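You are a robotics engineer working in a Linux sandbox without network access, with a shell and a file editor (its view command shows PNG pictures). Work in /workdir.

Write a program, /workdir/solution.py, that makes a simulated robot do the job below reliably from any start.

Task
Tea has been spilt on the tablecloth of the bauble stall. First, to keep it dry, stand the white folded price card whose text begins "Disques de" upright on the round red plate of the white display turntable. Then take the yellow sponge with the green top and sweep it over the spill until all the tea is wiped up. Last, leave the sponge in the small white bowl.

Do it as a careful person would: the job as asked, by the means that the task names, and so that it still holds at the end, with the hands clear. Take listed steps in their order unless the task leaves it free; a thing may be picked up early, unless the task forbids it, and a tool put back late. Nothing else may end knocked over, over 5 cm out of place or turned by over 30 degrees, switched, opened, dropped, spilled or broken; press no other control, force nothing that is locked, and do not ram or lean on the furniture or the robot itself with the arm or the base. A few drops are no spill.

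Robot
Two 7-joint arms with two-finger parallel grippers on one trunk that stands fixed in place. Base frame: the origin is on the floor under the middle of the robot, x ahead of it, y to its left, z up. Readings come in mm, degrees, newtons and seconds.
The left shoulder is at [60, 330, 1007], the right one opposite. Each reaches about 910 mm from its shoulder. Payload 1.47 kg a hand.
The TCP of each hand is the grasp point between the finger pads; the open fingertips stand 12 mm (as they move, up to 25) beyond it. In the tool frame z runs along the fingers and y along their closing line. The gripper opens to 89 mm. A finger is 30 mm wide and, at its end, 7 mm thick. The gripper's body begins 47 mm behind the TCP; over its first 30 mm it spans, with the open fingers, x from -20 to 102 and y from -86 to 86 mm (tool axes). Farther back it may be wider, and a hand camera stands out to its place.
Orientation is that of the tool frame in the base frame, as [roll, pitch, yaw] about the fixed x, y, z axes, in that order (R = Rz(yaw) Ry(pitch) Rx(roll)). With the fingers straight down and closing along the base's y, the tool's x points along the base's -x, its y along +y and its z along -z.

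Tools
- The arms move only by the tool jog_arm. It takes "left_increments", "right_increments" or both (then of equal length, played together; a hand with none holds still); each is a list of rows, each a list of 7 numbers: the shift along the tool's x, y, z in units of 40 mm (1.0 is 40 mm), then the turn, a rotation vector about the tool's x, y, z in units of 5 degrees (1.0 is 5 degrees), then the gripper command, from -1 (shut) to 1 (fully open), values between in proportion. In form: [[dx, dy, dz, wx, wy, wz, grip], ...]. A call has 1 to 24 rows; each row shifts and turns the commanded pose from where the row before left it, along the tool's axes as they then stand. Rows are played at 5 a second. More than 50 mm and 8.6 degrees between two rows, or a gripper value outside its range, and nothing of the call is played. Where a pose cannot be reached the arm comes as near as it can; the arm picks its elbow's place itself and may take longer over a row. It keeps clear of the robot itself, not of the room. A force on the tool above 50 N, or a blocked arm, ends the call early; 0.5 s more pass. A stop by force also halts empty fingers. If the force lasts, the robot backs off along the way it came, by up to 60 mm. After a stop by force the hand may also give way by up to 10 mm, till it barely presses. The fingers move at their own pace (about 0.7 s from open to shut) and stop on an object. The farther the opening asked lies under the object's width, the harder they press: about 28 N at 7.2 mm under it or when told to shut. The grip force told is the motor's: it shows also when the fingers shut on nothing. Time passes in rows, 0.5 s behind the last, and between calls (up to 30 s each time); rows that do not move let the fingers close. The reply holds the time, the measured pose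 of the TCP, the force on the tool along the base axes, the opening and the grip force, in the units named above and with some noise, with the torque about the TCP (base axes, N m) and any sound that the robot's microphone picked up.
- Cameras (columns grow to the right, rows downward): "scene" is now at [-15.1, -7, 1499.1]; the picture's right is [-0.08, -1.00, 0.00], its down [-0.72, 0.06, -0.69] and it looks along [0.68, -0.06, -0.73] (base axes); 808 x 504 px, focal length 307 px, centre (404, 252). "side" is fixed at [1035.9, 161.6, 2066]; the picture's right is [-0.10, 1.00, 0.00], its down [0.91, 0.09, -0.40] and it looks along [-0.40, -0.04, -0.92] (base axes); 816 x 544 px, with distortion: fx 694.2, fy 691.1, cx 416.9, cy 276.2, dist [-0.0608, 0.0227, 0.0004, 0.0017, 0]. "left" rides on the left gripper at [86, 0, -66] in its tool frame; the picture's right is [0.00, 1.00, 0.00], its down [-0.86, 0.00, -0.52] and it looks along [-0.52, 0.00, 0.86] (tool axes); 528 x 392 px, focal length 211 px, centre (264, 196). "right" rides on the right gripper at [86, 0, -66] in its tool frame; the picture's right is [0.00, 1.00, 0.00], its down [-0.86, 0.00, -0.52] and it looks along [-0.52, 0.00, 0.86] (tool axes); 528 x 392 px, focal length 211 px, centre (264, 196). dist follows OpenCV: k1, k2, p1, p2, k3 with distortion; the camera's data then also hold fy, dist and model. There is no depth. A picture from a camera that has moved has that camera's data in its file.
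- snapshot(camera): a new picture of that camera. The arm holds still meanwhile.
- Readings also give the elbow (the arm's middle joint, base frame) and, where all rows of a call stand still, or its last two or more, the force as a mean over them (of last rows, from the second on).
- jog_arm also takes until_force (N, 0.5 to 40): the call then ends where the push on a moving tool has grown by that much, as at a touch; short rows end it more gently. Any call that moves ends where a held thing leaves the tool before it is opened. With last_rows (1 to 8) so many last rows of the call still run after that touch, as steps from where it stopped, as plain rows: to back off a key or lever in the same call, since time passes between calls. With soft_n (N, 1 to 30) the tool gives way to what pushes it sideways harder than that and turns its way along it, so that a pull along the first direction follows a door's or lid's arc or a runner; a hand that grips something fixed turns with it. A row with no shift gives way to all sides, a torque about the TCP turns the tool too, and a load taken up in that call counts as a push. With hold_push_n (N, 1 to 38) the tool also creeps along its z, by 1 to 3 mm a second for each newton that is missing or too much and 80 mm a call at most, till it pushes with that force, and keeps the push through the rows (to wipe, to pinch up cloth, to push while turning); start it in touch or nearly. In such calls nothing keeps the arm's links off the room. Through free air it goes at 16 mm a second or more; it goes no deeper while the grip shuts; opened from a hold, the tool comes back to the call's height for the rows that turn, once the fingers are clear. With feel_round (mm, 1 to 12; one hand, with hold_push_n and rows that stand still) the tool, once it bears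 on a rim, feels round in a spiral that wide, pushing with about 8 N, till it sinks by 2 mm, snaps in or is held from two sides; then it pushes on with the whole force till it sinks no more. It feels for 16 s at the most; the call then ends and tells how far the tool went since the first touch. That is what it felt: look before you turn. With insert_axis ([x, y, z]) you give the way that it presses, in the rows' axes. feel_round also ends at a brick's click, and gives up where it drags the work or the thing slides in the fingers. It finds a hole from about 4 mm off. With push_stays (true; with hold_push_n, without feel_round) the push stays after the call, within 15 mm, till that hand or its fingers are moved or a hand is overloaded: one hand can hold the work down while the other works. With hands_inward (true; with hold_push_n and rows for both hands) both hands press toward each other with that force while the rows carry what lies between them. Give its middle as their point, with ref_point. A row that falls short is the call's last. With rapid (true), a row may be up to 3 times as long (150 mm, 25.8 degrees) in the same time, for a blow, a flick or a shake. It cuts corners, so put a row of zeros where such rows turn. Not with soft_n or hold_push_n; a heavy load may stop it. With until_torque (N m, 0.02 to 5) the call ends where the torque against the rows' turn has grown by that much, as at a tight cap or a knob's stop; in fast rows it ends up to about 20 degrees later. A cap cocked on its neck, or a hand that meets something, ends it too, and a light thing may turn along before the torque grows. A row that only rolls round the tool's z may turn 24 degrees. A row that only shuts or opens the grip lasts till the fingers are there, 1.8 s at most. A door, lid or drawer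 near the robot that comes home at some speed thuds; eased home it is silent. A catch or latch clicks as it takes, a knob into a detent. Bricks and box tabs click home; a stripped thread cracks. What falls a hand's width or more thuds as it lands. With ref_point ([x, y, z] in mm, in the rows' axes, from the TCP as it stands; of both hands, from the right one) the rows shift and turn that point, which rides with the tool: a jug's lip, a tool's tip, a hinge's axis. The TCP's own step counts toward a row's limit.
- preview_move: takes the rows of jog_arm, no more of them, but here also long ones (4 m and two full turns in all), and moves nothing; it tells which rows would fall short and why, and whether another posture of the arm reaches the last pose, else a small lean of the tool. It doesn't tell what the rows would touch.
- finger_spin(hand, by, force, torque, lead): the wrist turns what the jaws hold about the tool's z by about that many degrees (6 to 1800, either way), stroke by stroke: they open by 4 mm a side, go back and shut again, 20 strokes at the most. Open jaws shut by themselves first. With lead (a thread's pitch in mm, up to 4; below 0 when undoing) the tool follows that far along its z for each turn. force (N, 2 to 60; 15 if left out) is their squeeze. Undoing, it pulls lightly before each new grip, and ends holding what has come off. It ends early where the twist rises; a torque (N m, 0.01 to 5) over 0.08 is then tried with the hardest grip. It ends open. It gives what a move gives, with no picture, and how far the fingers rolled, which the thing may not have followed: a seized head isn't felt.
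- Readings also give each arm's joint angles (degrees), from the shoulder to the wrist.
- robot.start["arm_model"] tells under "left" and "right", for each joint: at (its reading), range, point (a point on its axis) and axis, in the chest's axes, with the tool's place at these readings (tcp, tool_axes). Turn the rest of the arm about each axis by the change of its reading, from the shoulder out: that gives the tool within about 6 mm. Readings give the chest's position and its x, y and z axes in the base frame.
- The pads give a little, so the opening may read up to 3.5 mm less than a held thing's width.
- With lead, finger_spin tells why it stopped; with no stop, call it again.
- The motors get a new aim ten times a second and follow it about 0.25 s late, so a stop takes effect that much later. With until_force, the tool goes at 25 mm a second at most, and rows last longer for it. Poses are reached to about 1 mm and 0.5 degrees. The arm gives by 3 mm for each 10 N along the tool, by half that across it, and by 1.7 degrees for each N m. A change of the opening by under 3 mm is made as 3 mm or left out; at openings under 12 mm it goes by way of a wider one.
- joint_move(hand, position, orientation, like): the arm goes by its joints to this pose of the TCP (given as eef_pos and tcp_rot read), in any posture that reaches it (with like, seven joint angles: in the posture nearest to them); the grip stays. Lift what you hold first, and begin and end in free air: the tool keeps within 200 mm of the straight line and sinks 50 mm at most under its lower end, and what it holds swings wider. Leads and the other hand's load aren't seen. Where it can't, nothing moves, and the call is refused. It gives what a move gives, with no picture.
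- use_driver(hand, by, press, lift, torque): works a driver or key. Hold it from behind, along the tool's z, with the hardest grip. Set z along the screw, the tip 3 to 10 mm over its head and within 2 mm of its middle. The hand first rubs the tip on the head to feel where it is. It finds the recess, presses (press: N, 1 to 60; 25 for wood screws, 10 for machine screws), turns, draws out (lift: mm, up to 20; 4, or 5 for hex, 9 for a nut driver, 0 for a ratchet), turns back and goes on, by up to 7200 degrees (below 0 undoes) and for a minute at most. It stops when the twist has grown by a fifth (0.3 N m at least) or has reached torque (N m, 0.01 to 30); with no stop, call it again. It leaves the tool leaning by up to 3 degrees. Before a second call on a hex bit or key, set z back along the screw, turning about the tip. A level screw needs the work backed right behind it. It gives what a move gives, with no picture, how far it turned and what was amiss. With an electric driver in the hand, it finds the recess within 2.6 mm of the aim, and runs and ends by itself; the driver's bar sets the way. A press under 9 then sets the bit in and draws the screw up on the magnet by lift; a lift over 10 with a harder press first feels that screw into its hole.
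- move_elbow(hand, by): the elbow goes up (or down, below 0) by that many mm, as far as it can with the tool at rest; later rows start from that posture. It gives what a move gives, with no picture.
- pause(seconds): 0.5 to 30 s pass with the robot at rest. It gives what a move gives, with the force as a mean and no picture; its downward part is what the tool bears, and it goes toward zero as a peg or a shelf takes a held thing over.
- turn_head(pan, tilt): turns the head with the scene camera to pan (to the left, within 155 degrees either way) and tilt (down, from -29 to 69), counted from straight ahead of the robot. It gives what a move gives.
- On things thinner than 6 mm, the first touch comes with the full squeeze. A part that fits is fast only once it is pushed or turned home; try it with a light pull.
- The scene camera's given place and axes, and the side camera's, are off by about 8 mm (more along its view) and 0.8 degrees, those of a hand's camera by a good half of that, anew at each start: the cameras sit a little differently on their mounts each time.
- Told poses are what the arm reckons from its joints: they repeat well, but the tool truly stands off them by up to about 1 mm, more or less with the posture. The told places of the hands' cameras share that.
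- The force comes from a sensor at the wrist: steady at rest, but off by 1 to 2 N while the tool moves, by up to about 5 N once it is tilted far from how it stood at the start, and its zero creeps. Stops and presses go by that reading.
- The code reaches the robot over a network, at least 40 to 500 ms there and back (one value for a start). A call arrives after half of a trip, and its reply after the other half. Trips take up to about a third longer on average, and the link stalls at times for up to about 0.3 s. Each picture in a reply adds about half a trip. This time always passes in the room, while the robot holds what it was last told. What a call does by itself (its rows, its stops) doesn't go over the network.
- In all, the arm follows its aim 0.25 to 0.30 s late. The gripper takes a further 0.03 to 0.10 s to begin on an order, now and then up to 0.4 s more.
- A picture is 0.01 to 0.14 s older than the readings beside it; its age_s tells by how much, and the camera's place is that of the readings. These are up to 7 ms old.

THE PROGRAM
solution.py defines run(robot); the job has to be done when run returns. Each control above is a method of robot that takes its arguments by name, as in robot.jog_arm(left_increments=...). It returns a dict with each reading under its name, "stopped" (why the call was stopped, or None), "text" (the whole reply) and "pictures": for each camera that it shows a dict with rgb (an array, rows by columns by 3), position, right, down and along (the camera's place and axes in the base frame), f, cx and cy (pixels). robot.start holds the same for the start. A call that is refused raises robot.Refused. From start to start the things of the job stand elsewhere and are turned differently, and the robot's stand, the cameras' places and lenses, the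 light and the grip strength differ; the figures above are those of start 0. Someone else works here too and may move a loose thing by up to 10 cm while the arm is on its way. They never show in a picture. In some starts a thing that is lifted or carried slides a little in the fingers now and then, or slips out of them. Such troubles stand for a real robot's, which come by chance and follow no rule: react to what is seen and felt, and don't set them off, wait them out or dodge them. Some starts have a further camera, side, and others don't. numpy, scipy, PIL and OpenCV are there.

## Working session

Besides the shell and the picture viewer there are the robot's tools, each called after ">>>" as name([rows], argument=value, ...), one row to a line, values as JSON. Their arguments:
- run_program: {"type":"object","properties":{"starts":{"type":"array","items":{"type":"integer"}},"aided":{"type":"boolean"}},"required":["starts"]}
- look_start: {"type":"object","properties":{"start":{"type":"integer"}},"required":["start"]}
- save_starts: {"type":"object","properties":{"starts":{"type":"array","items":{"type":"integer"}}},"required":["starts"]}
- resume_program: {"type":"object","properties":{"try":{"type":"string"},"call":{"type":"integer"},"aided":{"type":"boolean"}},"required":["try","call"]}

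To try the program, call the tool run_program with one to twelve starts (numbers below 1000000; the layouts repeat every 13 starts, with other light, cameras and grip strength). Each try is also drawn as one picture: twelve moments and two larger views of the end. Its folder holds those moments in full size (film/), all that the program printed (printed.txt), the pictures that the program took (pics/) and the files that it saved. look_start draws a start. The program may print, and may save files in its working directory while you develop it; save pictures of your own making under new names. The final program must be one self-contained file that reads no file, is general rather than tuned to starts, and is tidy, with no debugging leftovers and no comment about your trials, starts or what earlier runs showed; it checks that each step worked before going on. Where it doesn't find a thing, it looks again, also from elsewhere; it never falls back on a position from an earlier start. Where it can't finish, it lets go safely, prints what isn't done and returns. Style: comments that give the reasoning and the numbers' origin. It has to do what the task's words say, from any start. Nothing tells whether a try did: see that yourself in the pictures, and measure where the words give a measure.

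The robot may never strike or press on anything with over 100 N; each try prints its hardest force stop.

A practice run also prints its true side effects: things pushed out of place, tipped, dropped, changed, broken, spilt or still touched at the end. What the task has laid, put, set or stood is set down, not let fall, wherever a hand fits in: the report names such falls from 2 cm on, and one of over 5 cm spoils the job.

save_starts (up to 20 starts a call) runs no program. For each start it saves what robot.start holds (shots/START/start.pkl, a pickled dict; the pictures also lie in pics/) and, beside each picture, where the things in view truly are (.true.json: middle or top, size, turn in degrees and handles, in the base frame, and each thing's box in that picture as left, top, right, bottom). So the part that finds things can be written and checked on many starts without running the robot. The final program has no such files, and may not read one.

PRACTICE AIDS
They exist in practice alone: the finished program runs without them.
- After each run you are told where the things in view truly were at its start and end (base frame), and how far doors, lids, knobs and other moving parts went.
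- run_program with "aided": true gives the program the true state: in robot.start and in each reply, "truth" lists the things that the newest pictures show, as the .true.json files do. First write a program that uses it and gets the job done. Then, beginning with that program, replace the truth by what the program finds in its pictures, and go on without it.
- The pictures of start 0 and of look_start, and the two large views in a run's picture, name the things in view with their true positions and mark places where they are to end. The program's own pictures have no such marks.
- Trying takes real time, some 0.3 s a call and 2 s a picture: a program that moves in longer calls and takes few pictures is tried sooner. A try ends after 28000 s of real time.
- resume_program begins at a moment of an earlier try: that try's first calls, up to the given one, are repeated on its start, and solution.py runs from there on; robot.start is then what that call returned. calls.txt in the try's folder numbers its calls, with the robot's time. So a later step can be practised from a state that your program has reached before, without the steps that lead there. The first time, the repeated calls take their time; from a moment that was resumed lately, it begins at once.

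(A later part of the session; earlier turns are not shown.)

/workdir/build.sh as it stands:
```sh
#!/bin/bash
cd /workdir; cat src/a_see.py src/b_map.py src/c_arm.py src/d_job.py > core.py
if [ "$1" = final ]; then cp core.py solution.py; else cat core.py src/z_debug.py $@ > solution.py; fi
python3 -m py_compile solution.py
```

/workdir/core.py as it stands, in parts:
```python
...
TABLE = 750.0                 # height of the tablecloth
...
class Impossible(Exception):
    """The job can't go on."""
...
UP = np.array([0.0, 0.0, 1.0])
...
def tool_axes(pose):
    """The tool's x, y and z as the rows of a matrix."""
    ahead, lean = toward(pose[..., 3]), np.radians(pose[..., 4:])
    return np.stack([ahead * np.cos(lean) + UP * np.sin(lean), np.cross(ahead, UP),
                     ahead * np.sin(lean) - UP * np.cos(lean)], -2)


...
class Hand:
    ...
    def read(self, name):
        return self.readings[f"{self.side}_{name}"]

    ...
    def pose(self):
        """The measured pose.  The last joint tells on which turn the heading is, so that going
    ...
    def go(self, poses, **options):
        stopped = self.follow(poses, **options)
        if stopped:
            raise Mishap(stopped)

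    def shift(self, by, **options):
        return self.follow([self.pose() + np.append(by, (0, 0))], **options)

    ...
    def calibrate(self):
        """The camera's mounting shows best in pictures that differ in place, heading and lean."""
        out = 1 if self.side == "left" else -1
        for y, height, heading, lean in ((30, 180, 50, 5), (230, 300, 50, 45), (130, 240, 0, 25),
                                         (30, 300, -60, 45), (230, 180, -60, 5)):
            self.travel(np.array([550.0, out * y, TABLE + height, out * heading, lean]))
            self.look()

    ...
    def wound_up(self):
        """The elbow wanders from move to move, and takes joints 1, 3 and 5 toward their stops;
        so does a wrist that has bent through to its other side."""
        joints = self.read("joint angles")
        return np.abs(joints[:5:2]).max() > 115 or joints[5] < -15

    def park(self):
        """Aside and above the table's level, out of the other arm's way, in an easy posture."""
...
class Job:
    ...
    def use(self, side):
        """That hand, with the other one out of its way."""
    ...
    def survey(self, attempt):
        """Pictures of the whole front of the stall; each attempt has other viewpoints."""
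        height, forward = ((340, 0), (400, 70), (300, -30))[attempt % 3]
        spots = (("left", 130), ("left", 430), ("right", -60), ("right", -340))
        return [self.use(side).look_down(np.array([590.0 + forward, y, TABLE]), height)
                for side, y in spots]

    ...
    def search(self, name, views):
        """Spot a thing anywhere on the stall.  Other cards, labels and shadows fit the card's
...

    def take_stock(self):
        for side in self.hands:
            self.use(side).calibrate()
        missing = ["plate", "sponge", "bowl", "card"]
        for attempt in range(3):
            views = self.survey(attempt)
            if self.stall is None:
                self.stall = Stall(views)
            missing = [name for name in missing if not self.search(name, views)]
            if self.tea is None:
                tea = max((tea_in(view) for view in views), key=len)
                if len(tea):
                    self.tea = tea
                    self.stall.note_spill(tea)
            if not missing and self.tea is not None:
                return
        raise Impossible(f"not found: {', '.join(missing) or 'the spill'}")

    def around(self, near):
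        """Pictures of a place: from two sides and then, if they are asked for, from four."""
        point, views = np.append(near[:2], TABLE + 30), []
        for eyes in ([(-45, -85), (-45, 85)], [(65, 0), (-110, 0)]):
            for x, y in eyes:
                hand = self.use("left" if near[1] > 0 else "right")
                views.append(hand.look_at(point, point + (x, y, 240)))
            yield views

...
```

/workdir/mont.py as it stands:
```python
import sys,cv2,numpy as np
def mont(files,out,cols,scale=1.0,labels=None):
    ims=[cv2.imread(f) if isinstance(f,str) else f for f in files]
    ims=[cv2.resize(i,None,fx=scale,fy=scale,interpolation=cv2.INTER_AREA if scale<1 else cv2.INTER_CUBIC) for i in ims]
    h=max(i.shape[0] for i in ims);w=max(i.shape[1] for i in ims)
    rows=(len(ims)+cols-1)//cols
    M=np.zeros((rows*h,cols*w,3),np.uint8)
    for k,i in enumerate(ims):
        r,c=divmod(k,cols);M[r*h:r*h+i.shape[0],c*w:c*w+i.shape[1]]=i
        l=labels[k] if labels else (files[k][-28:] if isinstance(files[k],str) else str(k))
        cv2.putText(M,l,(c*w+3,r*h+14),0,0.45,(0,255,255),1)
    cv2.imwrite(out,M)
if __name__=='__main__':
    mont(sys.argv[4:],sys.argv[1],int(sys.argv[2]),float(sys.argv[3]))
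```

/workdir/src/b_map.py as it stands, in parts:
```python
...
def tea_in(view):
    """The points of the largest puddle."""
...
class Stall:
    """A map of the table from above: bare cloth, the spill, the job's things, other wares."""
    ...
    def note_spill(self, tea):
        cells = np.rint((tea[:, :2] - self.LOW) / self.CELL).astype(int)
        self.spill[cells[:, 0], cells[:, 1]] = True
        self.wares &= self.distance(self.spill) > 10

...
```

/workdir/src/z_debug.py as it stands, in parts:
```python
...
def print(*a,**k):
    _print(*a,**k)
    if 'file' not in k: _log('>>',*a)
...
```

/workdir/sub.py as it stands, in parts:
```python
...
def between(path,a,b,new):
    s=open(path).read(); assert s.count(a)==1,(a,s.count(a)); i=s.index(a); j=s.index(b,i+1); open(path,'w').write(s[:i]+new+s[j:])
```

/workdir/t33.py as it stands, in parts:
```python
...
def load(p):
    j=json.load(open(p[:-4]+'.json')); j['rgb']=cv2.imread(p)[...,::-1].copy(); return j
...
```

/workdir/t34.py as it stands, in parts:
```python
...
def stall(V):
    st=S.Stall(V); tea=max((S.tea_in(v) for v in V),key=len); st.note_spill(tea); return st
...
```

```bash
cd /workdir && cat src/a_see.py
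```

```text
"""Stand the price card on the turntable, wipe up the tea, leave the sponge in the bowl.

Things are found in the hand cameras' pictures by fitting their outlines.  A map of the stall
tells where a hand fits and along which way a thing is carried best.  Each step is a loop of
"look, act, look again", so a thing that was moved or has slipped is simply taken anew.

Units are mm, degrees and N.  A pose is [x, y, z, heading, lean]: the heading is the way the
hand's camera side faces, and the lean tips the fingers from straight down toward that side.
"""
from collections import namedtuple
from contextlib import suppress
from itertools import product
from weakref import WeakSet

import cv2
import numpy as np
from scipy import ndimage, sparse
from scipy.optimize import least_squares
from scipy.sparse.csgraph import dijkstra
from scipy.spatial.transform import Rotation
from scipy.stats import siegelslopes

# The things' own measures.  Their places come from the pictures, and every set-down is by touch.
TABLE = 750.0                 # height of the tablecloth
CARD = (74.0, 51.0, 74.0)     # length of the fold, width of the foot, height
LEAF = np.hypot(CARD[1] / 2, CARD[2])
SPONGE = (90.0, 60.0, 32.0)
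BOWL_RADIUS, BOWL_HEIGHT = 48.0, 49.0
PLATE_RADIUS, PLATE_HEIGHT = 72.5, 46.0
TURNTABLE_RADIUS = 106.0      # to the corners of its 150 mm square base

# A hand's camera in the tool frame: its place, and its right, down and along.
CAMERA_PLACE = np.array([86.0, 0.0, -66.0])
CAMERA_AXES = np.array([(0.0, 1.0, 0.0), (-0.86, 0.0, -0.52), (-0.52, 0.0, 0.86)])


def fingertip(opening):
    """How far the fingertips stand beyond the TCP; they come forward as the fingers close."""
    return 24 - 12 * (opening / 89) ** 2


class Mishap(Exception):
    """A step went wrong in a way that another look and another try may mend."""


class Impossible(Exception):
    """The job can't go on."""


def turn_z(degrees):
    return Rotation.from_euler("z", degrees, degrees=True).as_matrix()


def toward(heading):
    """Level unit vectors for headings."""
    h = np.radians(heading)
    return np.stack([np.cos(h), np.sin(h), np.zeros_like(h)], -1)


def wrap(degrees, period=360):
    return (degrees + period / 2) % period - period / 2


def apart(a, b):
    """Level distance."""
    return np.linalg.norm(np.asarray(a)[..., :2] - np.asarray(b)[..., :2], axis=-1)


# ------------------------------------------------------------------------------------ pictures

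def blur(image, sigma):
    return cv2.GaussianBlur(image.astype(np.float32), (0, 0), sigma)


def disc(radius):
    return cv2.getStructuringElement(cv2.MORPH_ELLIPSE, (2 * int(radius) + 1,) * 2)


def slopes(image):
    return [cv2.Sobel(image, cv2.CV_32F, *order) / 8 for order in ((1, 0), (0, 1))]


def sample(image, uv):
    """Values of an image at an array of pixel places; zero outside it."""
    flat = uv.reshape(-1, 2)
    table = np.zeros((len(flat) // 4096 + 1, 4096, 2), np.float32)   # remap wants a 2-D table
    table.reshape(-1, 2)[:len(flat)] = flat
    values = cv2.remap(image.astype(np.float32, copy=False), table, None, cv2.INTER_LINEAR)
    channels = image.shape[2:]
    return values.reshape((-1,) + channels)[:len(flat)].reshape(uv.shape[:-1] + channels)


def remounted(eye, axes, mounting):
    """A camera's place and axes after a shift and a turn, both given in its own axes."""
    turn = Rotation.from_rotvec(mounting[3:], degrees=True).as_matrix()
    return eye + mounting[:3] @ axes, turn @ axes


class View:
    """A picture, with maps of what its pixels look like.

    Colours are logarithms of ratios to the white cloth (the brightest quarter of the picture),
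    so that neither the light's strength nor its cast matters.
    """

    def __init__(self, picture, mounting, opening, full):
        self.told = np.array([picture[k] for k in ("position", "right", "down", "along")], float)
        self.mount(mounting)
        self.f, self.centre = picture["f"], np.array([picture["cx"], picture["cy"]]) - 0.5
        image = blur(picture["rgb"], 1) + 8   # the 8 keeps the grain of black from being colour
        bright = image.mean(2) >= np.percentile(image.mean(2), 75)
        log = np.log(image / np.median(image[bright], axis=0))
        self.grey = np.uint8(picture["rgb"].mean(2))
        red = blur(log[..., 0] - log[..., 1], 0.7)
        yellow = blur(log[..., :2].mean(2) - log[..., 2], 0.7)

        # Shade: how much darker than the cloth near by, with thin writing closed over.
        inkless = cv2.morphologyEx(log.mean(2), cv2.MORPH_CLOSE, disc(3))
        small = cv2.resize(inkless, None, fx=1 / 8, fy=1 / 8, interpolation=cv2.INTER_AREA)
        white = cv2.resize(blur(ndimage.percentile_filter(small, 88, 17), 3), bright.shape[::-1])
        shade = np.maximum(white, -0.3) - inkless
        # Fluff: the slope that is left across the main one, which a straight edge doesn't have.
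        gx, gy = slopes(inkless)
        xx, yy, xy = blur(gx * gx, 1.5), blur(gy * gy, 1.5), blur(gx * gy, 1.5)
        fluff = np.sqrt(np.maximum((xx + yy) / 2 - np.hypot((xx - yy) / 2, xy), 0))
        # What is white and stands on the plate takes on up to a third of the plate's red.
        tint = np.where(blur(red > 0.45, 15) > 0.05, 0.3, 0.08 + shade / 7)
        neutral = (red > -0.08) & (red < tint) & (abs(yellow) < 0.14) & (shade < 0.9)

        self.cloth = neutral & (shade < 0.15) & (fluff < 0.008)
        self.deep_shade = (shade > 0.6) & (abs(red) < 0.2) & (abs(yellow) < 0.25) & (fluff < 0.03)
        # Evidence for a surface, from -1 to 1.  The card and the bowl are white like the cloth,
        # but their steep sides get less light: a shade of 8 % already counts in full.
        white_side = np.clip(shade / 0.08, 0, 1) - 1.5 * np.clip(fluff / 0.008 - 1, 0, 1)
        surfaces = {"white": np.where(neutral, white_side, -1),
                    "red": np.where(red > 0.45, 1, -1),
                    "green": np.where((red < -0.2) & (yellow > -0.05), 1, -1),
                    "yellow": np.where((yellow > 0.55) & (abs(red - 0.1) < 0.25), 1, -1)}
        surfaces["sponge"] = np.maximum(surfaces["green"], surfaces["yellow"])
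        self.surface = {name: value.astype(np.float32) for name, value in surfaces.items()}
        # The sponge's yellow sides blur into the colour of tea, so their surroundings are left out.
        sponge = cv2.morphologyEx(np.uint8(surfaces["sponge"] > 0), cv2.MORPH_OPEN, disc(2))
        from_sponge = cv2.distanceTransform(1 - sponge, cv2.DIST_L2, 3)
        self.tea = (yellow > 0.17) & (red > -0.05) & (red < 0.25) & (shade < 0.8) & (from_sponge > 4)
        self.yellow = np.where(from_sponge > 14, yellow, 0)

        # Edges as (cos, sin) of twice their direction, so that dark-to-light and light-to-dark
        # count alike, and at full length once they stand clear of this picture's grain.
        gx, gy = slopes(log - blur(log, 3))
        xx, yy, xy = (gx * gx).mean(2), (gy * gy).mean(2), (gx * gy).mean(2)
        grain = np.percentile((xx + yy)[bright], 40)
        edges = np.dstack([yy - xx, -2 * xy]) / (xx + yy + 4 * grain + 1e-5)[..., None]
        self.edges = blur(edges, 0.7), blur(edges, 2), 2 * blur(edges, 4)   # ever softer
        self.clear = self.past_the_hand(mounting, opening, full)

    def mount(self, mounting):
        self.eye, self.axes = remounted(self.told[0], self.told[1:], mounting)

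    def past_the_hand(self, mounting, opening, full):
        """A mask of the pixels that aren't hidden by the fingers, or by what lies between them."""
        eye, axes = remounted(CAMERA_PLACE, CAMERA_AXES, mounting)
        tip = fingertip(opening)
        finger = np.array([(x, opening / 2 + y, z) for x in (-15, 15)
                           for y, z in ((0, tip), (9, tip), (0, -47), (32, -47))])
        fingers = [finger, finger * (1, -1, 1)]
        hidden = np.zeros_like(self.grey)
        for part in [np.vstack(fingers)] if full else fingers:
            d = (part - eye) @ axes.T
            corners = np.int32(self.centre + self.f * d[:, :2] / d[:, 2:])
            cv2.fillConvexPoly(hidden, cv2.convexHull(corners), 1)
        hidden[int(0.86 * len(hidden)):] = 1   # the gripper's body
        return np.float32(1 - cv2.dilate(hidden, disc(6)))

    def at(self, image, points):
        """What one of the maps shows at points of the room."""
        d = (points - self.eye) @ self.axes.T
        return sample(image, self.centre + self.f * d[..., :2] / np.maximum(d[..., 2:], 1))


class Mounting:
    """How far a hand's camera sits from where it is said to: a few millimetres, which are many
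    pixels from close by.  At the right error, the sight lines of a detail seen twice meet."""

    USUAL = np.array([3, 3, 7, 0.3, 0.3, 0.3])   # shift and turn; most of it is along the view

    def __init__(self):
        self.error = np.zeros(6)
        self.seen = []   # of each picture: the camera's place, its details' sight lines and looks
        self.pairs = np.zeros((0, 2, 5, 3))
        self.views = WeakSet()   # only those still in use, since a view's maps take 13 MB

    def learn(self, view):
        if len(self.seen) == 20:   # more pictures add nothing
            return
        sift = cv2.SIFT_create(contrastThreshold=0.02)
        spots, looks = sift.detectAndCompute(view.grey, np.uint8(view.clear))
        if len(spots) < 2:
            return
        lines = np.array([(np.append((spot.pt - view.centre) / view.f, 1), *view.told)
                          for spot in spots])
        for old_eye, old_lines, old_looks in self.seen:
            if np.linalg.norm(old_eye - view.eye) > 30:
                pairs = [(lines[best.queryIdx], old_lines[best.trainIdx])
                         for best, second in cv2.BFMatcher().knnMatch(looks, old_looks, k=2)
                         if best.distance < 0.75 * second.distance]
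                self.pairs = np.concatenate([self.pairs, np.reshape(pairs, (-1, 2, 5, 3))])
        self.seen.append((view.eye, lines, looks))
        self.views.add(view)
        error = np.zeros(6)
        # False pairs lose their weight as the true ones draw together.
        for pixels in (8, 4, 2, 1, 0.7):
            weights = view.f / pixels / (1 + (view.f * self.misses(error) / pixels) ** 2) / 2
            error = least_squares(lambda e: np.append(weights * self.misses(e), e / self.USUAL),
                                  error).x
        self.error = error
        for old in self.views:
            old.mount(error)

    def misses(self, error):
        """By what angle the two sight lines of each pair miss each other."""
        eyes, axes = remounted(self.pairs[:, :, 1], self.pairs[:, :, 2:], error)
        lines = np.einsum("nki,nkij->nkj", self.pairs[:, :, 0], axes)
        across = np.cross(eyes[:, 1:] - eyes[:, :1], lines)
        return (across[:, 0] * lines[:, 1]).sum(1) / np.linalg.norm(across, axis=(1, 2))


# A shape is a set of points on a thing that stands at the origin.  Each point on an edge comes
# with the edge's direction and the normals of the two faces that meet there; each point on a
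# face, listed under that face's colour, with its normal.
Shape = namedtuple("Shape", "edges faces yaws least")
Found = namedtuple("Found", "score place yaw")
UP = np.array([0.0, 0.0, 1.0])


def edge_points(a, b, normal_1, normal_2):
    a, b = np.array(a, float), np.array(b, float)
    along = (b - a) / np.linalg.norm(b - a)
    return [(a + t * (b - a), along, normal_1, normal_2) for t in np.linspace(0.07, 0.93, 8)]


def make_shape(edges, faces, yaws, least):
    return Shape(np.array(edges, float), {k: np.array(v, float) for k, v in faces.items()},
                 np.array(yaws, float), least)


def card_shape():
    x, y, z = CARD[0] / 2, CARD[1] / 2, CARD[2]
    leaf = {s: np.array([0, s * z, y]) / np.hypot(z, y) for s in (1, -1)}
    edges, faces = edge_points((-x, 0, z), (x, 0, z), leaf[1], leaf[-1]), []
    for s in leaf:
        edges += edge_points((-x, s * y, 0), (x, s * y, 0), leaf[s], -UP)
        for end in (1, -1):
            edges += edge_points((end * x, 0, z), (end * x, s * y, 0), leaf[s], (end, 0, 0))
        faces += [((u * x, s * y * v, z * (1 - v)), leaf[s])
                  for u in np.linspace(-0.8, 0.8, 4) for v in np.linspace(0.12, 0.88, 4)]
    return make_shape(edges, {"white": faces}, range(0, 180, 10), 0.72)


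def sponge_shape():
    half = np.array([SPONGE[0] / 2, SPONGE[1] / 2, 0])
    corners = [half * sign + SPONGE[2] * UP
               for sign in ((1, -1, 0), (1, 1, 0), (-1, 1, 0), (-1, -1, 0))]
    edges, sides = [], []
    for k in range(4):
        a, b, out = corners[k], corners[(k + 1) % 4], toward(90.0 * k)
        edges += edge_points(a, b, UP, UP)
        sides += [(a + t * (b - a) - 0.65 * SPONGE[2] * UP, out) for t in (0.25, 0.5, 0.75)]
    top = [(half * (u, v, 0) + SPONGE[2] * UP, UP)
           for u in np.linspace(-0.8, 0.8, 5) for v in np.linspace(-0.75, 0.75, 4)]
    return make_shape(edges, {"green": top, "yellow": sides}, range(0, 180, 10), 0.6)


def round_shape(radius, height, colour, coloured_at, least):
    angles = np.arange(0, 360, 7.5)
    edges = [(radius * toward(a) + height * UP, toward(a + 90), UP, UP) for a in angles]
    faces = [(r * toward(a) + height * UP, UP) for a in angles[::3] for r in coloured_at]
    return make_shape(edges, {colour: faces}, [0], least)


SHAPES = {"card": card_shape(),
          "sponge": sponge_shape(),
          "plate": round_shape(PLATE_RADIUS, PLATE_HEIGHT, "red", (44, 64), 0.6),
          "bowl": round_shape(BOWL_RADIUS, BOWL_HEIGHT, "white", (28, 41), 0.6),
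          "filled bowl": round_shape(BOWL_RADIUS, BOWL_HEIGHT, "sponge", (6, 14), 0.65)}


def sight(view, points, normals, places):
    """Where a shape's points show (in focal lengths from the centre), and how well (0 to 1)."""
    away = places - view.eye
    d = (away @ view.axes.T)[:, None] + points @ view.axes.T
    where = d[..., :2] / np.maximum(d[..., 2:], 1)
    facing = np.max([-away @ n.T - (points * n).sum(1) for n in normals], 0)
    # A face seen almost edge-on counts little: its edges all fall on one line.
    weight = np.clip(facing / np.linalg.norm(d, axis=2) / 0.2, 0, 1)
    return where, weight * sample(view.clear, where * view.f + view.centre)


def match(views, shape, places, turn, softness=0):
    """How well the shape, turned by that matrix, explains the pictures at each of the places."""
    if len(places) > 2000:   # in blocks, to spare memory
        blocks = np.array_split(places, len(places) // 1000)
        return np.concatenate([match(views, shape, block, turn, softness) for block in blocks])
    edges = shape.edges @ turn.T
    sums = np.zeros((4, len(places)))
    for view in views:
        where, weight = sight(view, edges[:, 0], (edges[:, 2], edges[:, 3]), places)
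        along = edges[:, 1] @ view.axes.T
        u, v = np.moveaxis(along[:, :2] - where * along[:, 2:], -1, 0)
        seen = sample(view.edges[softness], where * view.f + view.centre)
        agree = (seen[..., 0] * (u * u - v * v) + seen[..., 1] * 2 * u * v) / (u * u + v * v + 1e-6)
        sums[:2] += (weight * agree).sum(1), weight.sum(1)
        for colour, faces in shape.faces.items():
            faces = faces @ turn.T
            where, weight = sight(view, faces[:, 0], (faces[:, 1],), places)
            seen = sample(view.surface[colour], where * view.f + view.centre)
            sums[2:] += (weight * seen).sum(1), weight.sum(1)
    # The added counts hold down the score of a shape of which only a little is in view.
    return sums[0] / (sums[1] + len(edges) / 4) + 0.4 * sums[2] / (sums[3] + 8)


def fit(views, shape, places):
    """The best pose of the shape: a search over all places and yaws, then finer ones."""
    colour, faces = next(iter(shape.faces.items()))
    likely = [view.at(blur(view.surface[colour] > 0.5, 5), places[:, None] + faces[::4, 0]).mean(1)
              for view in views]
    places = places[np.max(likely, 0) > 0.4]
    best = Found(0.0, None, 0.0)
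    if not len(places):
        return best
    scores = np.array([match(views, shape, places, turn_z(yaw), 1) for yaw in shape.yaws])
    untried = scores.max(0)
    for _ in range(10):
        i = untried.argmax()
        place, yaw = places[i], shape.yaws[scores[:, i].argmax()]
        untried[apart(places, place) < 15] = -np.inf
        for step in (2, 1, 0.5):
            steps = step * np.arange(-2, 3)
            near = place + np.array([(x, y, 0) for x in steps for y in steps])
            yaws = yaw + 1.5 * steps if len(shape.yaws) > 1 else [yaw]
            fine = np.array([match(views, shape, near, turn_z(y)) for y in yaws])
            k, i = np.unravel_index(fine.argmax(), fine.shape)
            place, yaw = near[i], yaws[k]
        if fine.max() > best.score:
            best = Found(fine.max(), place, yaw)
    return best


def fit_tumbled(views, spots, floor):
    """The best pose of a card that may lie any way over those spots: (score, middle, turn)."""
    shape, middle = SHAPES["card"], CARD[2] / 2 * UP
    outline = shape.edges[::2, 0] - middle

    def best_guesses(turns, places_for):
        guesses = []
        for turn in turns:
            places = places_for(turn)
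            points = places[:, None] + outline @ turn.T
            gap = (points[..., 2] - floor(points)).min(1)
            places = places[(gap > -5) & (gap < 45)]   # on something, and not sunk into it
            if len(places):
                scores = match(views, shape, places - turn @ middle, turn, 2)
                guesses.append((scores.max(), places[scores.argmax()], turn))
        return sorted(guesses, key=lambda guess: -guess[0])[:20]

    # On a level place it stands on its feet, lies on a leaf or stands on its end.
    on_leaf = 90 + np.degrees(np.arctan2(CARD[1] / 2, CARD[2]))
    level = [(*tilt, yaw) for tilt in ((0, 0), (on_leaf, 0), (0, 90)) for yaw in range(0, 360, 10)]
    guesses = best_guesses(Rotation.from_euler("xyz", level, degrees=True).as_matrix(),
                           lambda turn: spots - (outline @ turn[2]).min() * UP)
    # Leaning on something it may be turned any way, which takes a shorter list of places: those
    # that lie behind a white leaf, or in the dark between the leaves, in every picture.
    places = (spots[:, None] + np.arange(20, 90, 8)[:, None] * UP).reshape(-1, 3)
    white = [view.at(blur(np.where(view.deep_shade, 1, view.surface["white"]), 6), places)
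             for view in views]
    places = places[np.argsort(-np.mean(white, 0))[:1200]]
    turns = Rotation.random(1500, random_state=0).as_matrix()   # about 12 degrees apart
    guesses += best_guesses(turns, lambda turn: places)

    shifts = np.mgrid[-1:2, -1:2, -1:2].reshape(3, -1).T
    for keep, softness, step in ((40, 2, 3), (20, 1, 2), (10, 1, 1), (5, 0, 1), (3, 0, 0.5)):
        nudges = Rotation.from_rotvec(1.5 * step * shifts[abs(shifts).sum(1) < 2], degrees=True)
        climbed = []
        for _, place, turn in guesses[:keep]:
            for _ in range(4):
                near, turns = place + step * shifts, nudges.as_matrix() @ turn
                scores = np.array([match(views, shape, near - t @ middle, t, softness) for t in turns])
                points = near[:, None] + outline @ turn.T
                scores -= np.maximum((floor(points) - points[..., 2]).max(1) - 3, 0) / 50
                k, i = np.unravel_index(scores.argmax(), scores.shape)
                place, turn = near[i], turns[k]
            climbed.append((scores.max(), place, turn))
        guesses = sorted(climbed, key=lambda guess: -guess[0])
    return guesses[0] if guesses else (0.0, None, None)


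# The card's first words in the stallholder's hand; a character is 0.55 mm wide and 1.07 mm high.
WORDS = """
   ##                                                                      ##
  #########   #                                                            ##
  ###     ###                                           #                 ###   ####
   ##      #####  #####     #######    ##  ######   ### #              ## ###  ######
   ##      ########        ##  ####    ## ######   ##                 ##   #########
   ##    ###  ####        ##   ####    ######     ###                ###   #####      #
   ##   ###   ########## ##   #####   #######    ####  ####          ##   ### ##     ##
   ### ###    ##     ######  #######  ###  ##   ###    ###           ###  ###  ##   ###
    ####      ##    ##   ##### ##########  ###### #######             #######   #####
    ##        #######          ##   #   #     #
                               ###
                               ###
"""


def wording(view, card):
    """How well the best stretch of either leaf correlates with "Disques de" (0 to 1)."""
    def strokes(image):   # keeps the letters, and drops what any line of writing has
        return blur(image, 1) - cv2.GaussianBlur(np.float32(image), (0, 0), 7, sigmaY=1)

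    words = strokes(np.array([[c != "#" for c in line.ljust(89)] for line in WORDS.split("\n")]))
    down, along = np.mgrid[0.15:0.85:1.07 / LEAF, -CARD[0] / 2:CARD[0] / 2:0.55]
    leaf = np.stack([along, -down * CARD[1] / 2, (1 - down) * CARD[2]], -1)
    leaves = [card.place + leaf @ turn_z(card.yaw + turn).T for turn in (0, 180)]
    grey = np.log(view.grey + 8.0)
    scores = [cv2.matchTemplate(strokes(view.at(grey, points)), words, cv2.TM_CCOEFF_NORMED)
              for points in leaves if view.at(view.clear, points).mean() > 0.9]
    return np.max(scores, initial=0)


def lattice(low, high, step):
    """Points on the cloth, as an array of x by y by 3."""
    x, y = np.meshgrid(*(np.arange(a, b + step / 2, step) for a, b in zip(low, high)), indexing="ij")
    return np.stack([x, y, np.full(x.shape, TABLE)], -1)
```

```bash
cd /workdir && cat runs/043_start207/printed.txt; tail -20 runs/043_start207/calls.txt | cut -c1-300; ls runs/043_start207; echo; cat runs/043_start208/printed.txt; echo; cat runs/043_start201/printed.txt; cat exp_park.py; ls runs/044*; cat runs/044*/printed.txt | tail -30
```

```text
Stopped: it found no way there; nothing moved.  Not done: stand the card on the turntable; wipe up the tea; leave the sponge in the bowl; see that the card still stands.
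1 0.9 s jog_arm
2 6.3 s jog_arm
3 8.0 s jog_arm
4 9.4 s joint_move
5 14.9 s jog_arm
6 17.4 s jog_arm
7 17.5 s snapshot
8 19.6 s jog_arm
9 19.7 s snapshot
10 22.2 s jog_arm
11 22.3 s snapshot
12 25.4 s jog_arm
13 25.5 s snapshot
14 27.6 s jog_arm
15 27.7 s snapshot
16 29.4 s jog_arm
17 32.5 s jog_arm
18 33.6 s pause
19 35.3 s jog_arm
20 36.2 s jog_arm
calls.txt
film
film.png
pics
printed.txt
solution.py

Done.

Looking again: stopped in row 14 (left hand): the held thing left the tool
The card has come to stand in the tea, so its foot is wet.
Looking again: stopped in row 24 (left hand): the held thing left the tool
Looking again: the card had tumbled
Looking again: the card had tumbled
Looking again: the card had tumbled
Looking again: the card had tumbled
Looking again: stopped in row 6 (left hand): the held thing left the tool
Done.

def _exp(robot):
    job=Job(robot)
    print('start',{s:(h.read('eef_pos'),h.read('joint angles')) for s,h in job.hands.items()})
    print({s:[(j['at'],j['range']) for j in robot.start['arm_model'][s]['joints']] if 'joints' in robot.start['arm_model'][s] else list(robot.start['arm_model'][s]) for s in ('right',)})
    job.use('right').calibrate()
    h=job.hands['right']
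    try: h.park()
    except robot.Refused as e: print('refused',e,h.read('eef_pos'),h.read('joint angles'))
    rest=np.array([410.0,-530.0,TABLE+280,-20.0,0.0]); ori=Rotation.from_matrix(tool_axes(rest).T).as_euler("xyz", True).tolist()
    for kw in (dict(like=[0,-17,-20,120,0,75,0]),dict(like=[0,-17,-20,120,0,75,0]),dict(like=[30,-17,-20,120,0,75,0]),{}):
        try:
            r=robot.joint_move(hand='right',position=rest[:3].tolist(),orientation=ori,**kw); print(kw,r['right_joint angles'])
        except robot.Refused as e: print(kw,'refused',e)
_run=_exp
calls.txt
film
film.png
log.pkl
moves.txt
pics
printed.txt
solution.py
start {'right': ([445.6, -125.4, 976.6], [37.5, -6.7, -9.2, 122.6, -1.2, 64.0, -151.1]), 'left': ([401.9, 229.8, 1066.2], [82.9, -41.1, -46.8, 122.0, -28.6, 89.0, -135.1])}
{'right': ['at', 'range', 'point', 'axis', 'slides', 'tcp', 'tool_axes']}
{'like': [0, -17, -20, 120, 0, 75, 0]} [-4.6, -15.8, -22.4, 121.6, -6.0, 73.3, -4.4]
{'like': [0, -17, -20, 120, 0, 75, 0]} [-4.6, -15.8, -22.4, 121.6, -6.0, 73.3, -4.4]
{'like': [30, -17, -20, 120, 0, 75, 0]} [12.9, -19.1, -37.0, 121.7, -12.0, 73.9, 0.8]
{} [12.8, -19.1, -36.9, 121.7, -12.0, 73.9, 0.8]
```

```bash
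cd /workdir && export OMP_NUM_THREADS=1 OPENBLAS_NUM_THREADS=1 && python3 teafin.py 043
```

```text
runs/043_start203 not done
runs/043_start207 not done
```

View /workdir/view/m1.png

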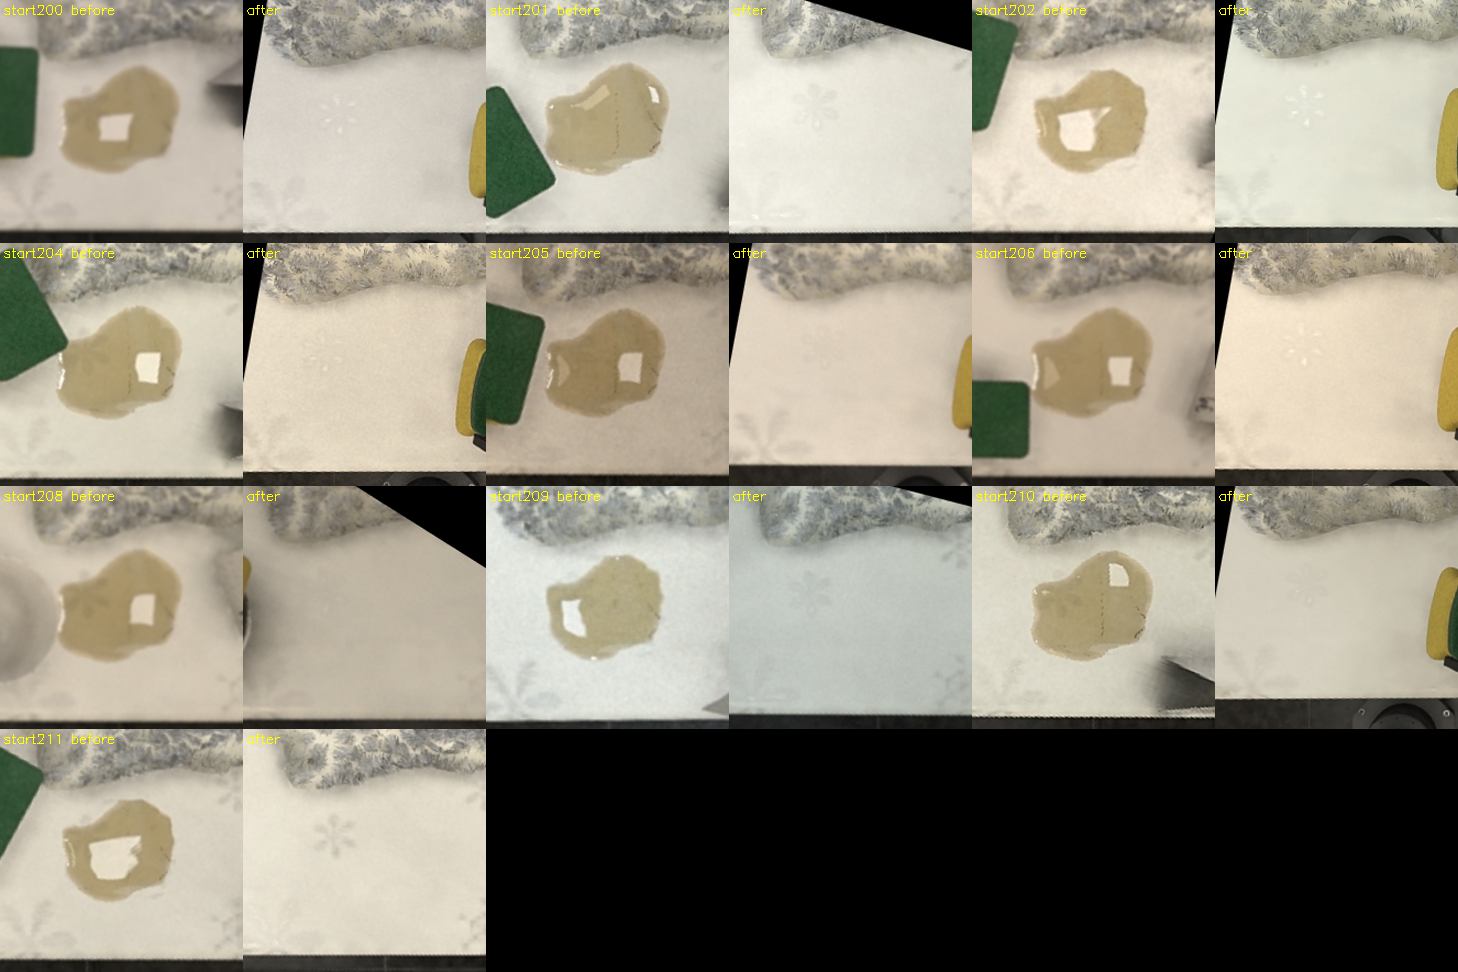

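```bash
cd /workdir && head -30 runs/044_start207/moves.txt | cut -c1-200; cat runs/044_start207/calls.txt | head -22; python3 - <<'E'
import pickle
s=pickle.load(open('shots/0/start.pkl','rb'))
for k,v in s['arm_model']['right'].items(): print(k,v)
E
```

```text
>> start {'right': ([445.6, -125.4, 976.6], [37.5, -6.7, -9.2, 122.6, -1.2, 64.0, -151.1]), 'left': ([401.9, 229.8, 1066.2], [82.9, -41.1, -46.8, 122.0, -28.6, 89.0, -135.1])}
>> {'right': ['at', 'range', 'point', 'axis', 'slides', 'tcp', 'tool_axes']}
1 t0.9 l 1  [401.8,229.7,1029.5] [179.9,-0.1,-179.9] [-0.2,-0.4,-0.2] 88.8 0.0 q [82,-41,-49,127,-30,83,-134]  
2 t6.3 l 24  [408.8,478.8,1029.0] [179.7,-0.2,-14.3] [-0.3,-0.6,0.2] 88.8 0.1 q [30,-28,-44,125,-19,76,-19]  
3 t8.0 l 5  [410.3,530.0,1030.3] [-179.9,0.1,20.0] [-0.2,0.1,-0.1] 88.8 0.0 q [22,-21,-44,121,-15,75,3]  
4 t9.4 joint_move left [-4.6, -16.0, -22.1, 121.8, -6.4, 73.1, -4.3] None
5 t14.9 r 24  [521.8,-55.6,943.0] [179.9,-3.5,12.5] [-0.3,-0.3,0.2] 88.8 0.1 q [39,11,-9,107,0,57,17]  
6 t17.4 r 9  [550.0,-29.9,930.4] [180.0,-4.9,-50.1] [-0.6,-0.4,0.1] 88.8 0.0 q [48,22,-18,95,2,62,80]  
7 snap right pic 0 c[511,-295,787]y92.0t0 s[500,33,766] b[485,305,774] p[565,547,796]
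   mounting right 1 0 [0. 0. 0. 0. 0. 0.] rss ['191', '115']
8 t19.6 r 6  [550.1,-230.0,1049.8] [-179.5,-44.9,-49.8] [0.4,-0.9,0.0] 88.8 0.1 q [53,-5,-24,119,-51,66,101]  
9 snap right pic 1 c[511,-295,787]y92.0t0 s[500,33,766] b[485,305,774] p[565,547,796]
   mounting right 2 20 [-0.01  0.05 -2.46  0.02 -0.02  0.02] rss ['191', '113']
10 t22.2 r 8  [550.7,-130.8,989.7] [179.9,-24.9,-0.5] [0.1,-0.6,-0.4] 88.8 0.0 q [57,-4,-32,125,-21,37,40]  
11 snap right pic 2 c[511,-295,787]y92.0t0 s[500,33,766] b[485,305,774] p[565,547,796]
   mounting right 3 119 [ 0.1  -1.13 -4.25 -0.07  0.06  0.  ] rss ['204', '122']
12 t25.2 r 10  [549.6,-30.0,1049.3] [179.8,-45.0,60.3] [-1.0,0.2,0.8] 88.8 0.1 q [102,-14,-71,124,25,22,-53]  
13 snap right pic 3 c[511,-295,787]y92.0t0 s[500,33,766] b[485,305,774] p[565,547,796]
   mounting right 4 184 [ 0.61 -0.72 -4.53 -0.07  0.13  0.01] rss ['209', '114']
14 t27.4 r 6  [550.0,-229.9,930.2] [-179.8,-4.8,60.2] [-0.3,-0.1,-0.2] 88.8 0.1 q [77,16,-72,116,23,58,-66]  
15 snap right pic 4 c[511,-295,787]y92.0t0 s[500,33,766] b[485,305,774] p[565,547,796]
   mounting right 5 350 [ 0.09 -0.96 -4.32 -0.06  0.09  0.03] rss ['209', '116']
16 t29.1 r 3  [549.8,-230.1,1030.2] [180.0,-4.9,60.2] [-0.5,-0.1,0.2] 88.8 0.0 q [86,8,-81,105,12,70,-58]  
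17 t32.2 r 12  [409.5,-529.6,1030.4] [179.9,-0.2,-20.0] [-0.3,-0.4,-0.3] 88.8 0.0 q [89,25,-129,121,20,76,-27]  
18 t35.1 joint_move right [-4.7, -15.9, -22.2, 121.6, -6.0, 73.2, -4.4] None
19 t36.0 joint_move right [-4.6, -15.8, -22.4, 121.6, -6.0, 73.3, -4.4] None
>> {'like': [0, -17, -20, 120, 0, 75, 0]} [-4.6, -15.8, -22.4, 121.6, -6.0, 73.3, -4.4]
20 t36.9 joint_move right [-4.6, -15.8, -22.4, 121.6, -6.0, 73.3, -4.4] None
>> {'like': [0, -17, -20, 120, 0, 75, 0]} [-4.6, -15.8, -22.4, 121.6, -6.0, 73.3, -4.4]
21 t38.1 joint_move right [12.9, -19.1, -37.0, 121.7, -12.0, 73.9, 0.8] None
1 0.9 s jog_arm
2 6.3 s jog_arm
3 8.0 s jog_arm
4 9.4 s joint_move
5 14.9 s jog_arm
6 17.4 s jog_arm
7 17.5 s snapshot
8 19.6 s jog_arm
9 19.6 s snapshot
10 22.2 s jog_arm
11 22.3 s snapshot
12 25.2 s jog_arm
13 25.3 s snapshot
14 27.4 s jog_arm
15 27.6 s snapshot
16 29.1 s jog_arm
17 32.2 s jog_arm
18 35.1 s joint_move
19 36.0 s joint_move
20 36.9 s joint_move
21 38.1 s joint_move
22 39.0 s joint_move
at [58.52, -27.91, -21.49, 121.96, -9.9, 84.38, -139.62]
range [[-175.0, 175.0], [-116.0, 118.0], [-175.0, 175.0], [-3.0, 181.0], [-175.0, 175.0], [-95.0, 178.0], [-175.0, 175.0]]
point [[60.0, -330.0, 0.0], [60.0, -330.0, 0.0], [-11.6, -447.0, 258.9], [27.3, -420.2, 281.8], [301.6, -205.0, 324.1], [301.6, -205.0, 324.1], [359.5, -155.8, 227.1]]
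axis [[0.0, 0.0, 1.0], [-0.8529, 0.5222, 0.0], [-0.2444, -0.3992, 0.8837], [-0.6245, 0.762, 0.1715], [0.7587, 0.6439, -0.0983], [-0.647, 0.7625, 0.0004], [-0.0005, 0.0001, -1.0]]
slides [False, False, False, False, False, False, False]
tcp [359.4, -155.8, 77.3]
tool_axes [[-1.0, 0.0011, 0.0005], [0.0011, 1.0, 0.0001], [-0.0005, 0.0001, -1.0]]
```

```bash
cd /workdir && cat > exp_park2.py <<'E'

def _exp(robot):
    job=Job(robot)
    h=job.hands['right']
    print('start',h.read('eef_pos'),h.read('tcp_rot'),h.read('joint angles'),h.read('elbow'))
    rest=np.array([410.0,-530.0,TABLE+280,-20.0,0.0]); ori=Rotation.from_matrix(tool_axes(rest).T).as_euler("xyz", True).tolist()
    def jm(**kw):
        try:
            r=robot.joint_move(hand='right',position=rest[:3].tolist(),orientation=ori,**kw); print(kw,r['right_joint angles']); return True
        except robot.Refused as e: print(kw,'refused',e); return False
    like=[0,-17,-20,120,0,75,0]
    if jm(like=like): return
    if jm(like=like): return
    for k in range(4):
        r=robot.move_elbow(hand='right',by=150); print('elbow',r['right_joint angles'],r['right_elbow'],r['text'][:200])
        if jm(like=like): return
_run=_exp
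E
./build.sh exp_park2.py
```

```text
(no output)
```

>>> resume_program(try="043_start207", call=17)

```text
start 207: the program ran to its end; ended at 36 s after 2 calls; force stops 0; side effects: sponge was laid on the spill, not wiped over it; picture: runs/045_start207/film.png
truly, at the start (base frame, mm): christmas disc price card middle [511.0, -295.0, 787.0], turned 92.0 degrees; turntable top [565.0, 547.0, 796.0], turned -152.0 degrees; sponge middle [500.0, 33.0, 766.0]; weighing bowl middle [485.0, 305.0, 774.0], turned 176.0 degrees; bauble middle [691.0, -96.0, 814.0], turned -27.0 degrees; bauble cap middle [707.0, -65.0, 823.0], turned -27.0 degrees; bauble middle [720.0, -203.0, 787.0], turned -32.0 degrees; acrylic disc middle [594.0, -337.0, 751.0], turned -52.0 degrees; bauble cap middle [738.0, -173.0, 794.0], turned -32.0 degrees; bauble middle [699.0, 20.0, 786.0], turned -25.0 degrees; bauble cap middle [723.0, -243.0, 797.0], turned -33.0 degrees; bauble middle [703.0, -273.0, 790.0], turned -33.0 degrees; acrylic disc middle [517.0, -403.0, 751.0], turned -60.0 degrees; bauble cap middle [714.0, 51.0, 795.0], turned -25.0 degrees; bauble cap middle [726.0, -323.0, 795.0], turned -36.0 degrees; bauble middle [792.0, -95.0, 801.0], turned -32.0 degrees
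truly, at the end (base frame, mm): christmas disc price card middle [511.0, -295.0, 787.0], turned 92.0 degrees; turntable top [565.0, 547.0, 796.0], turned -152.0 degrees; sponge middle [500.0, 33.0, 766.0]; weighing bowl middle [485.0, 305.0, 774.0], turned 176.0 degrees; turntable plate middle [565.0, 547.0, 792.0], turned to 0.0 degrees (shut 0.0, open 360.0); bauble cap middle [593.0, -629.0, 830.0], turned -56.0 degrees; wooden peg middle [413.0, -463.0, 746.0], turned -90.0 degrees; eighteen euro price card middle [485.0, -598.0, 753.0], turned -86.0 degrees; display turntable middle [565.0, 547.0, 768.0], turned -152.0 degrees; bauble middle [579.0, -622.0, 797.0], turned -56.0 degrees; turntable switch middle [533.0, 622.0, 767.0], slid to 0.0 (shut 0.0, open 14.0); acrylic disc middle [550.0, -506.0, 751.0], turned -70.0 degrees; acrylic disc middle [517.0, -403.0, 751.0], turned -60.0 degrees; speckled card stand middle [589.0, -610.0, 761.0], turned -89.0 degrees; bauble cap middle [592.0, -745.0, 831.0], turned -64.0 degrees; bauble cap middle [699.0, -581.0, 831.0], turned -60.0 degrees
truly, parts that move: turntable plate turns from 0 (shut) to 360 (open) degrees: 0 at the start, 0 to 0 on the way, 0 at the end; turntable switch slides from 0 (shut) to 14 (open) mm: 0 at the start, 0 to 0 on the way, 0 at the end
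start [411.1, -529.8, 1030.0] [179.9, -0.3, -19.9] [87.8, 26.5, -127.9, 121.0, 21.3, 76.6, -28.4] [104.8, -229.9, 1283.9]
{'like': [0, -17, -20, 120, 0, 75, 0]} refused it found no way there; nothing moved
{'like': [0, -17, -20, 120, 0, 75, 0]} [-4.6, -16.0, -22.3, 121.8, -6.2, 73.1, -4.4]
```

```bash
cd /workdir && cat sub.py && python3 - <<'E'
from sub import *
between(C,'    def park(self):',None,'''    def park(self):
        """Aside and above the table's level, out of the other arm's way, in an easy posture."""
        out = 1 if self.side == "left" else -1
        rest = np.array([410.0, out * 530.0, TABLE + 280, out * 20.0, 0.0])
        if abs(self.pose() - rest).max() < 10 and not self.wound_up():
            return
        with suppress(Mishap):   # a joint at its stop: the move by joints below gets it there
            self.shift((rest[2] - self.pose()[2]) * UP)
            self.go([rest])
        # The search for a way by joints doesn't succeed every time.  If it never does, the arm
        # works on from the posture that it has.
        for _ in range(5):
            with suppress(self.robot.Refused):
                self.readings = self.robot.joint_move(
                    hand=self.side, position=rest[:3].tolist(), like=[0, -17, -20, 120, 0, 75, 0],
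                    orientation=Rotation.from_matrix(tool_axes(rest).T).as_euler("xyz", True).tolist())
                return
''') if False else None
E
```

```text
A,B,C,D,Z=('src/'+n for n in('a_see.py','b_map.py','c_arm.py','d_job.py','z_debug.py'))
def sub(path,a,b):
    s=open(path).read(); assert s.count(a)==1,(path,a,s.count(a)); open(path,'w').write(s.replace(a,b))
def between(path,a,b,new):
    s=open(path).read(); assert s.count(a)==1,(a,s.count(a)); i=s.index(a); j=s.index(b,i+1); open(path,'w').write(s[:i]+new+s[j:])
```

```bash
cd /workdir && export OMP_NUM_THREADS=1 OPENBLAS_NUM_THREADS=1 && python3 t33.py
```

```text
153 6 [689. -60.] [688. -62.] [690. -58.] spill [ 633.56184211 -129.46447368  750.        ] cloth rgb [254.67671 243.55588 205.3123 ]
185 4 [689. -61.] [688. -62.] [690. -60.] spill [ 633.56184211 -129.46447368  750.        ] cloth rgb [254.68875 238.12718 200.873  ]
```

View /workdir/view/m1.png

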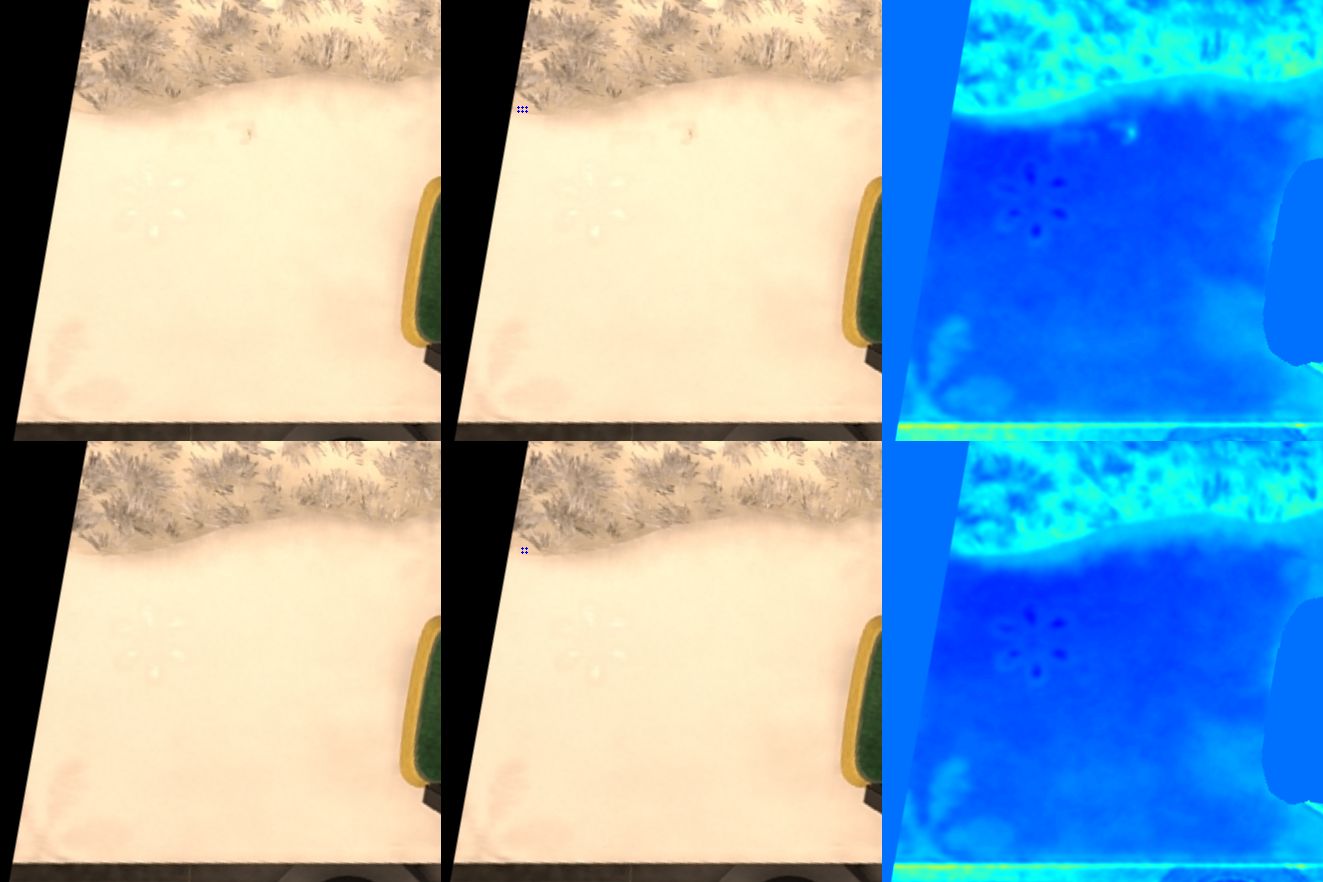

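```bash
cd /workdir && python3 - <<'E'
from sub import *
s=open(C).read(); i=s.index('    def park(self):')
open(C,'w').write(s[:i]+'''    def park(self):
        """Aside and above the table's level, out of the other arm's way, in an easy posture."""
        out = 1 if self.side == "left" else -1
        rest = np.array([410.0, out * 530.0, TABLE + 280, out * 20.0, 0.0])
        if abs(self.pose() - rest).max() < 10 and not self.wound_up():
            return
        with suppress(Mishap):   # a joint at its stop: the move by joints below gets it there
            self.shift((rest[2] - self.pose()[2]) * UP)
            self.go([rest])
        orientation = Rotation.from_matrix(tool_axes(rest).T).as_euler("xyz", degrees=True)
        # The search for a way by joints doesn't succeed every time.  If it never does, the arm
        # works on from the posture that it has.
        for _ in range(5):
            with suppress(self.robot.Refused):
                self.readings = self.robot.joint_move(
                    hand=self.side, position=rest[:3].tolist(), orientation=orientation.tolist(),
                    like=[0, -17, -20, 120, 0, 75, 0])
                return
''')
between(D,'    def take_stock(self):','    def around(self',
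'''    def take_stock(self):
        for side in self.hands:
            with suppress(Mishap):   # later pictures make up for any that are missed here
                self.use(side).calibrate()
        missing = ["plate", "sponge", "bowl", "card"]
        for attempt in range(3):
            with suppress(Mishap):
                views = self.survey(attempt)
                if self.stall is None:
                    self.stall = Stall(views)
                missing = [name for name in missing if not self.search(name, views)]
                if self.tea is None:
                    tea = max((tea_in(view) for view in views), key=len)
                    if len(tea):
                        self.tea = tea
                        self.stall.note_spill(tea)
            if not missing and self.tea is not None:
                return
        raise Impossible(f"not found: {', '.join(missing) or 'the spill'}")

''')
E
./build.sh; echo ok
```

```text
ok
```

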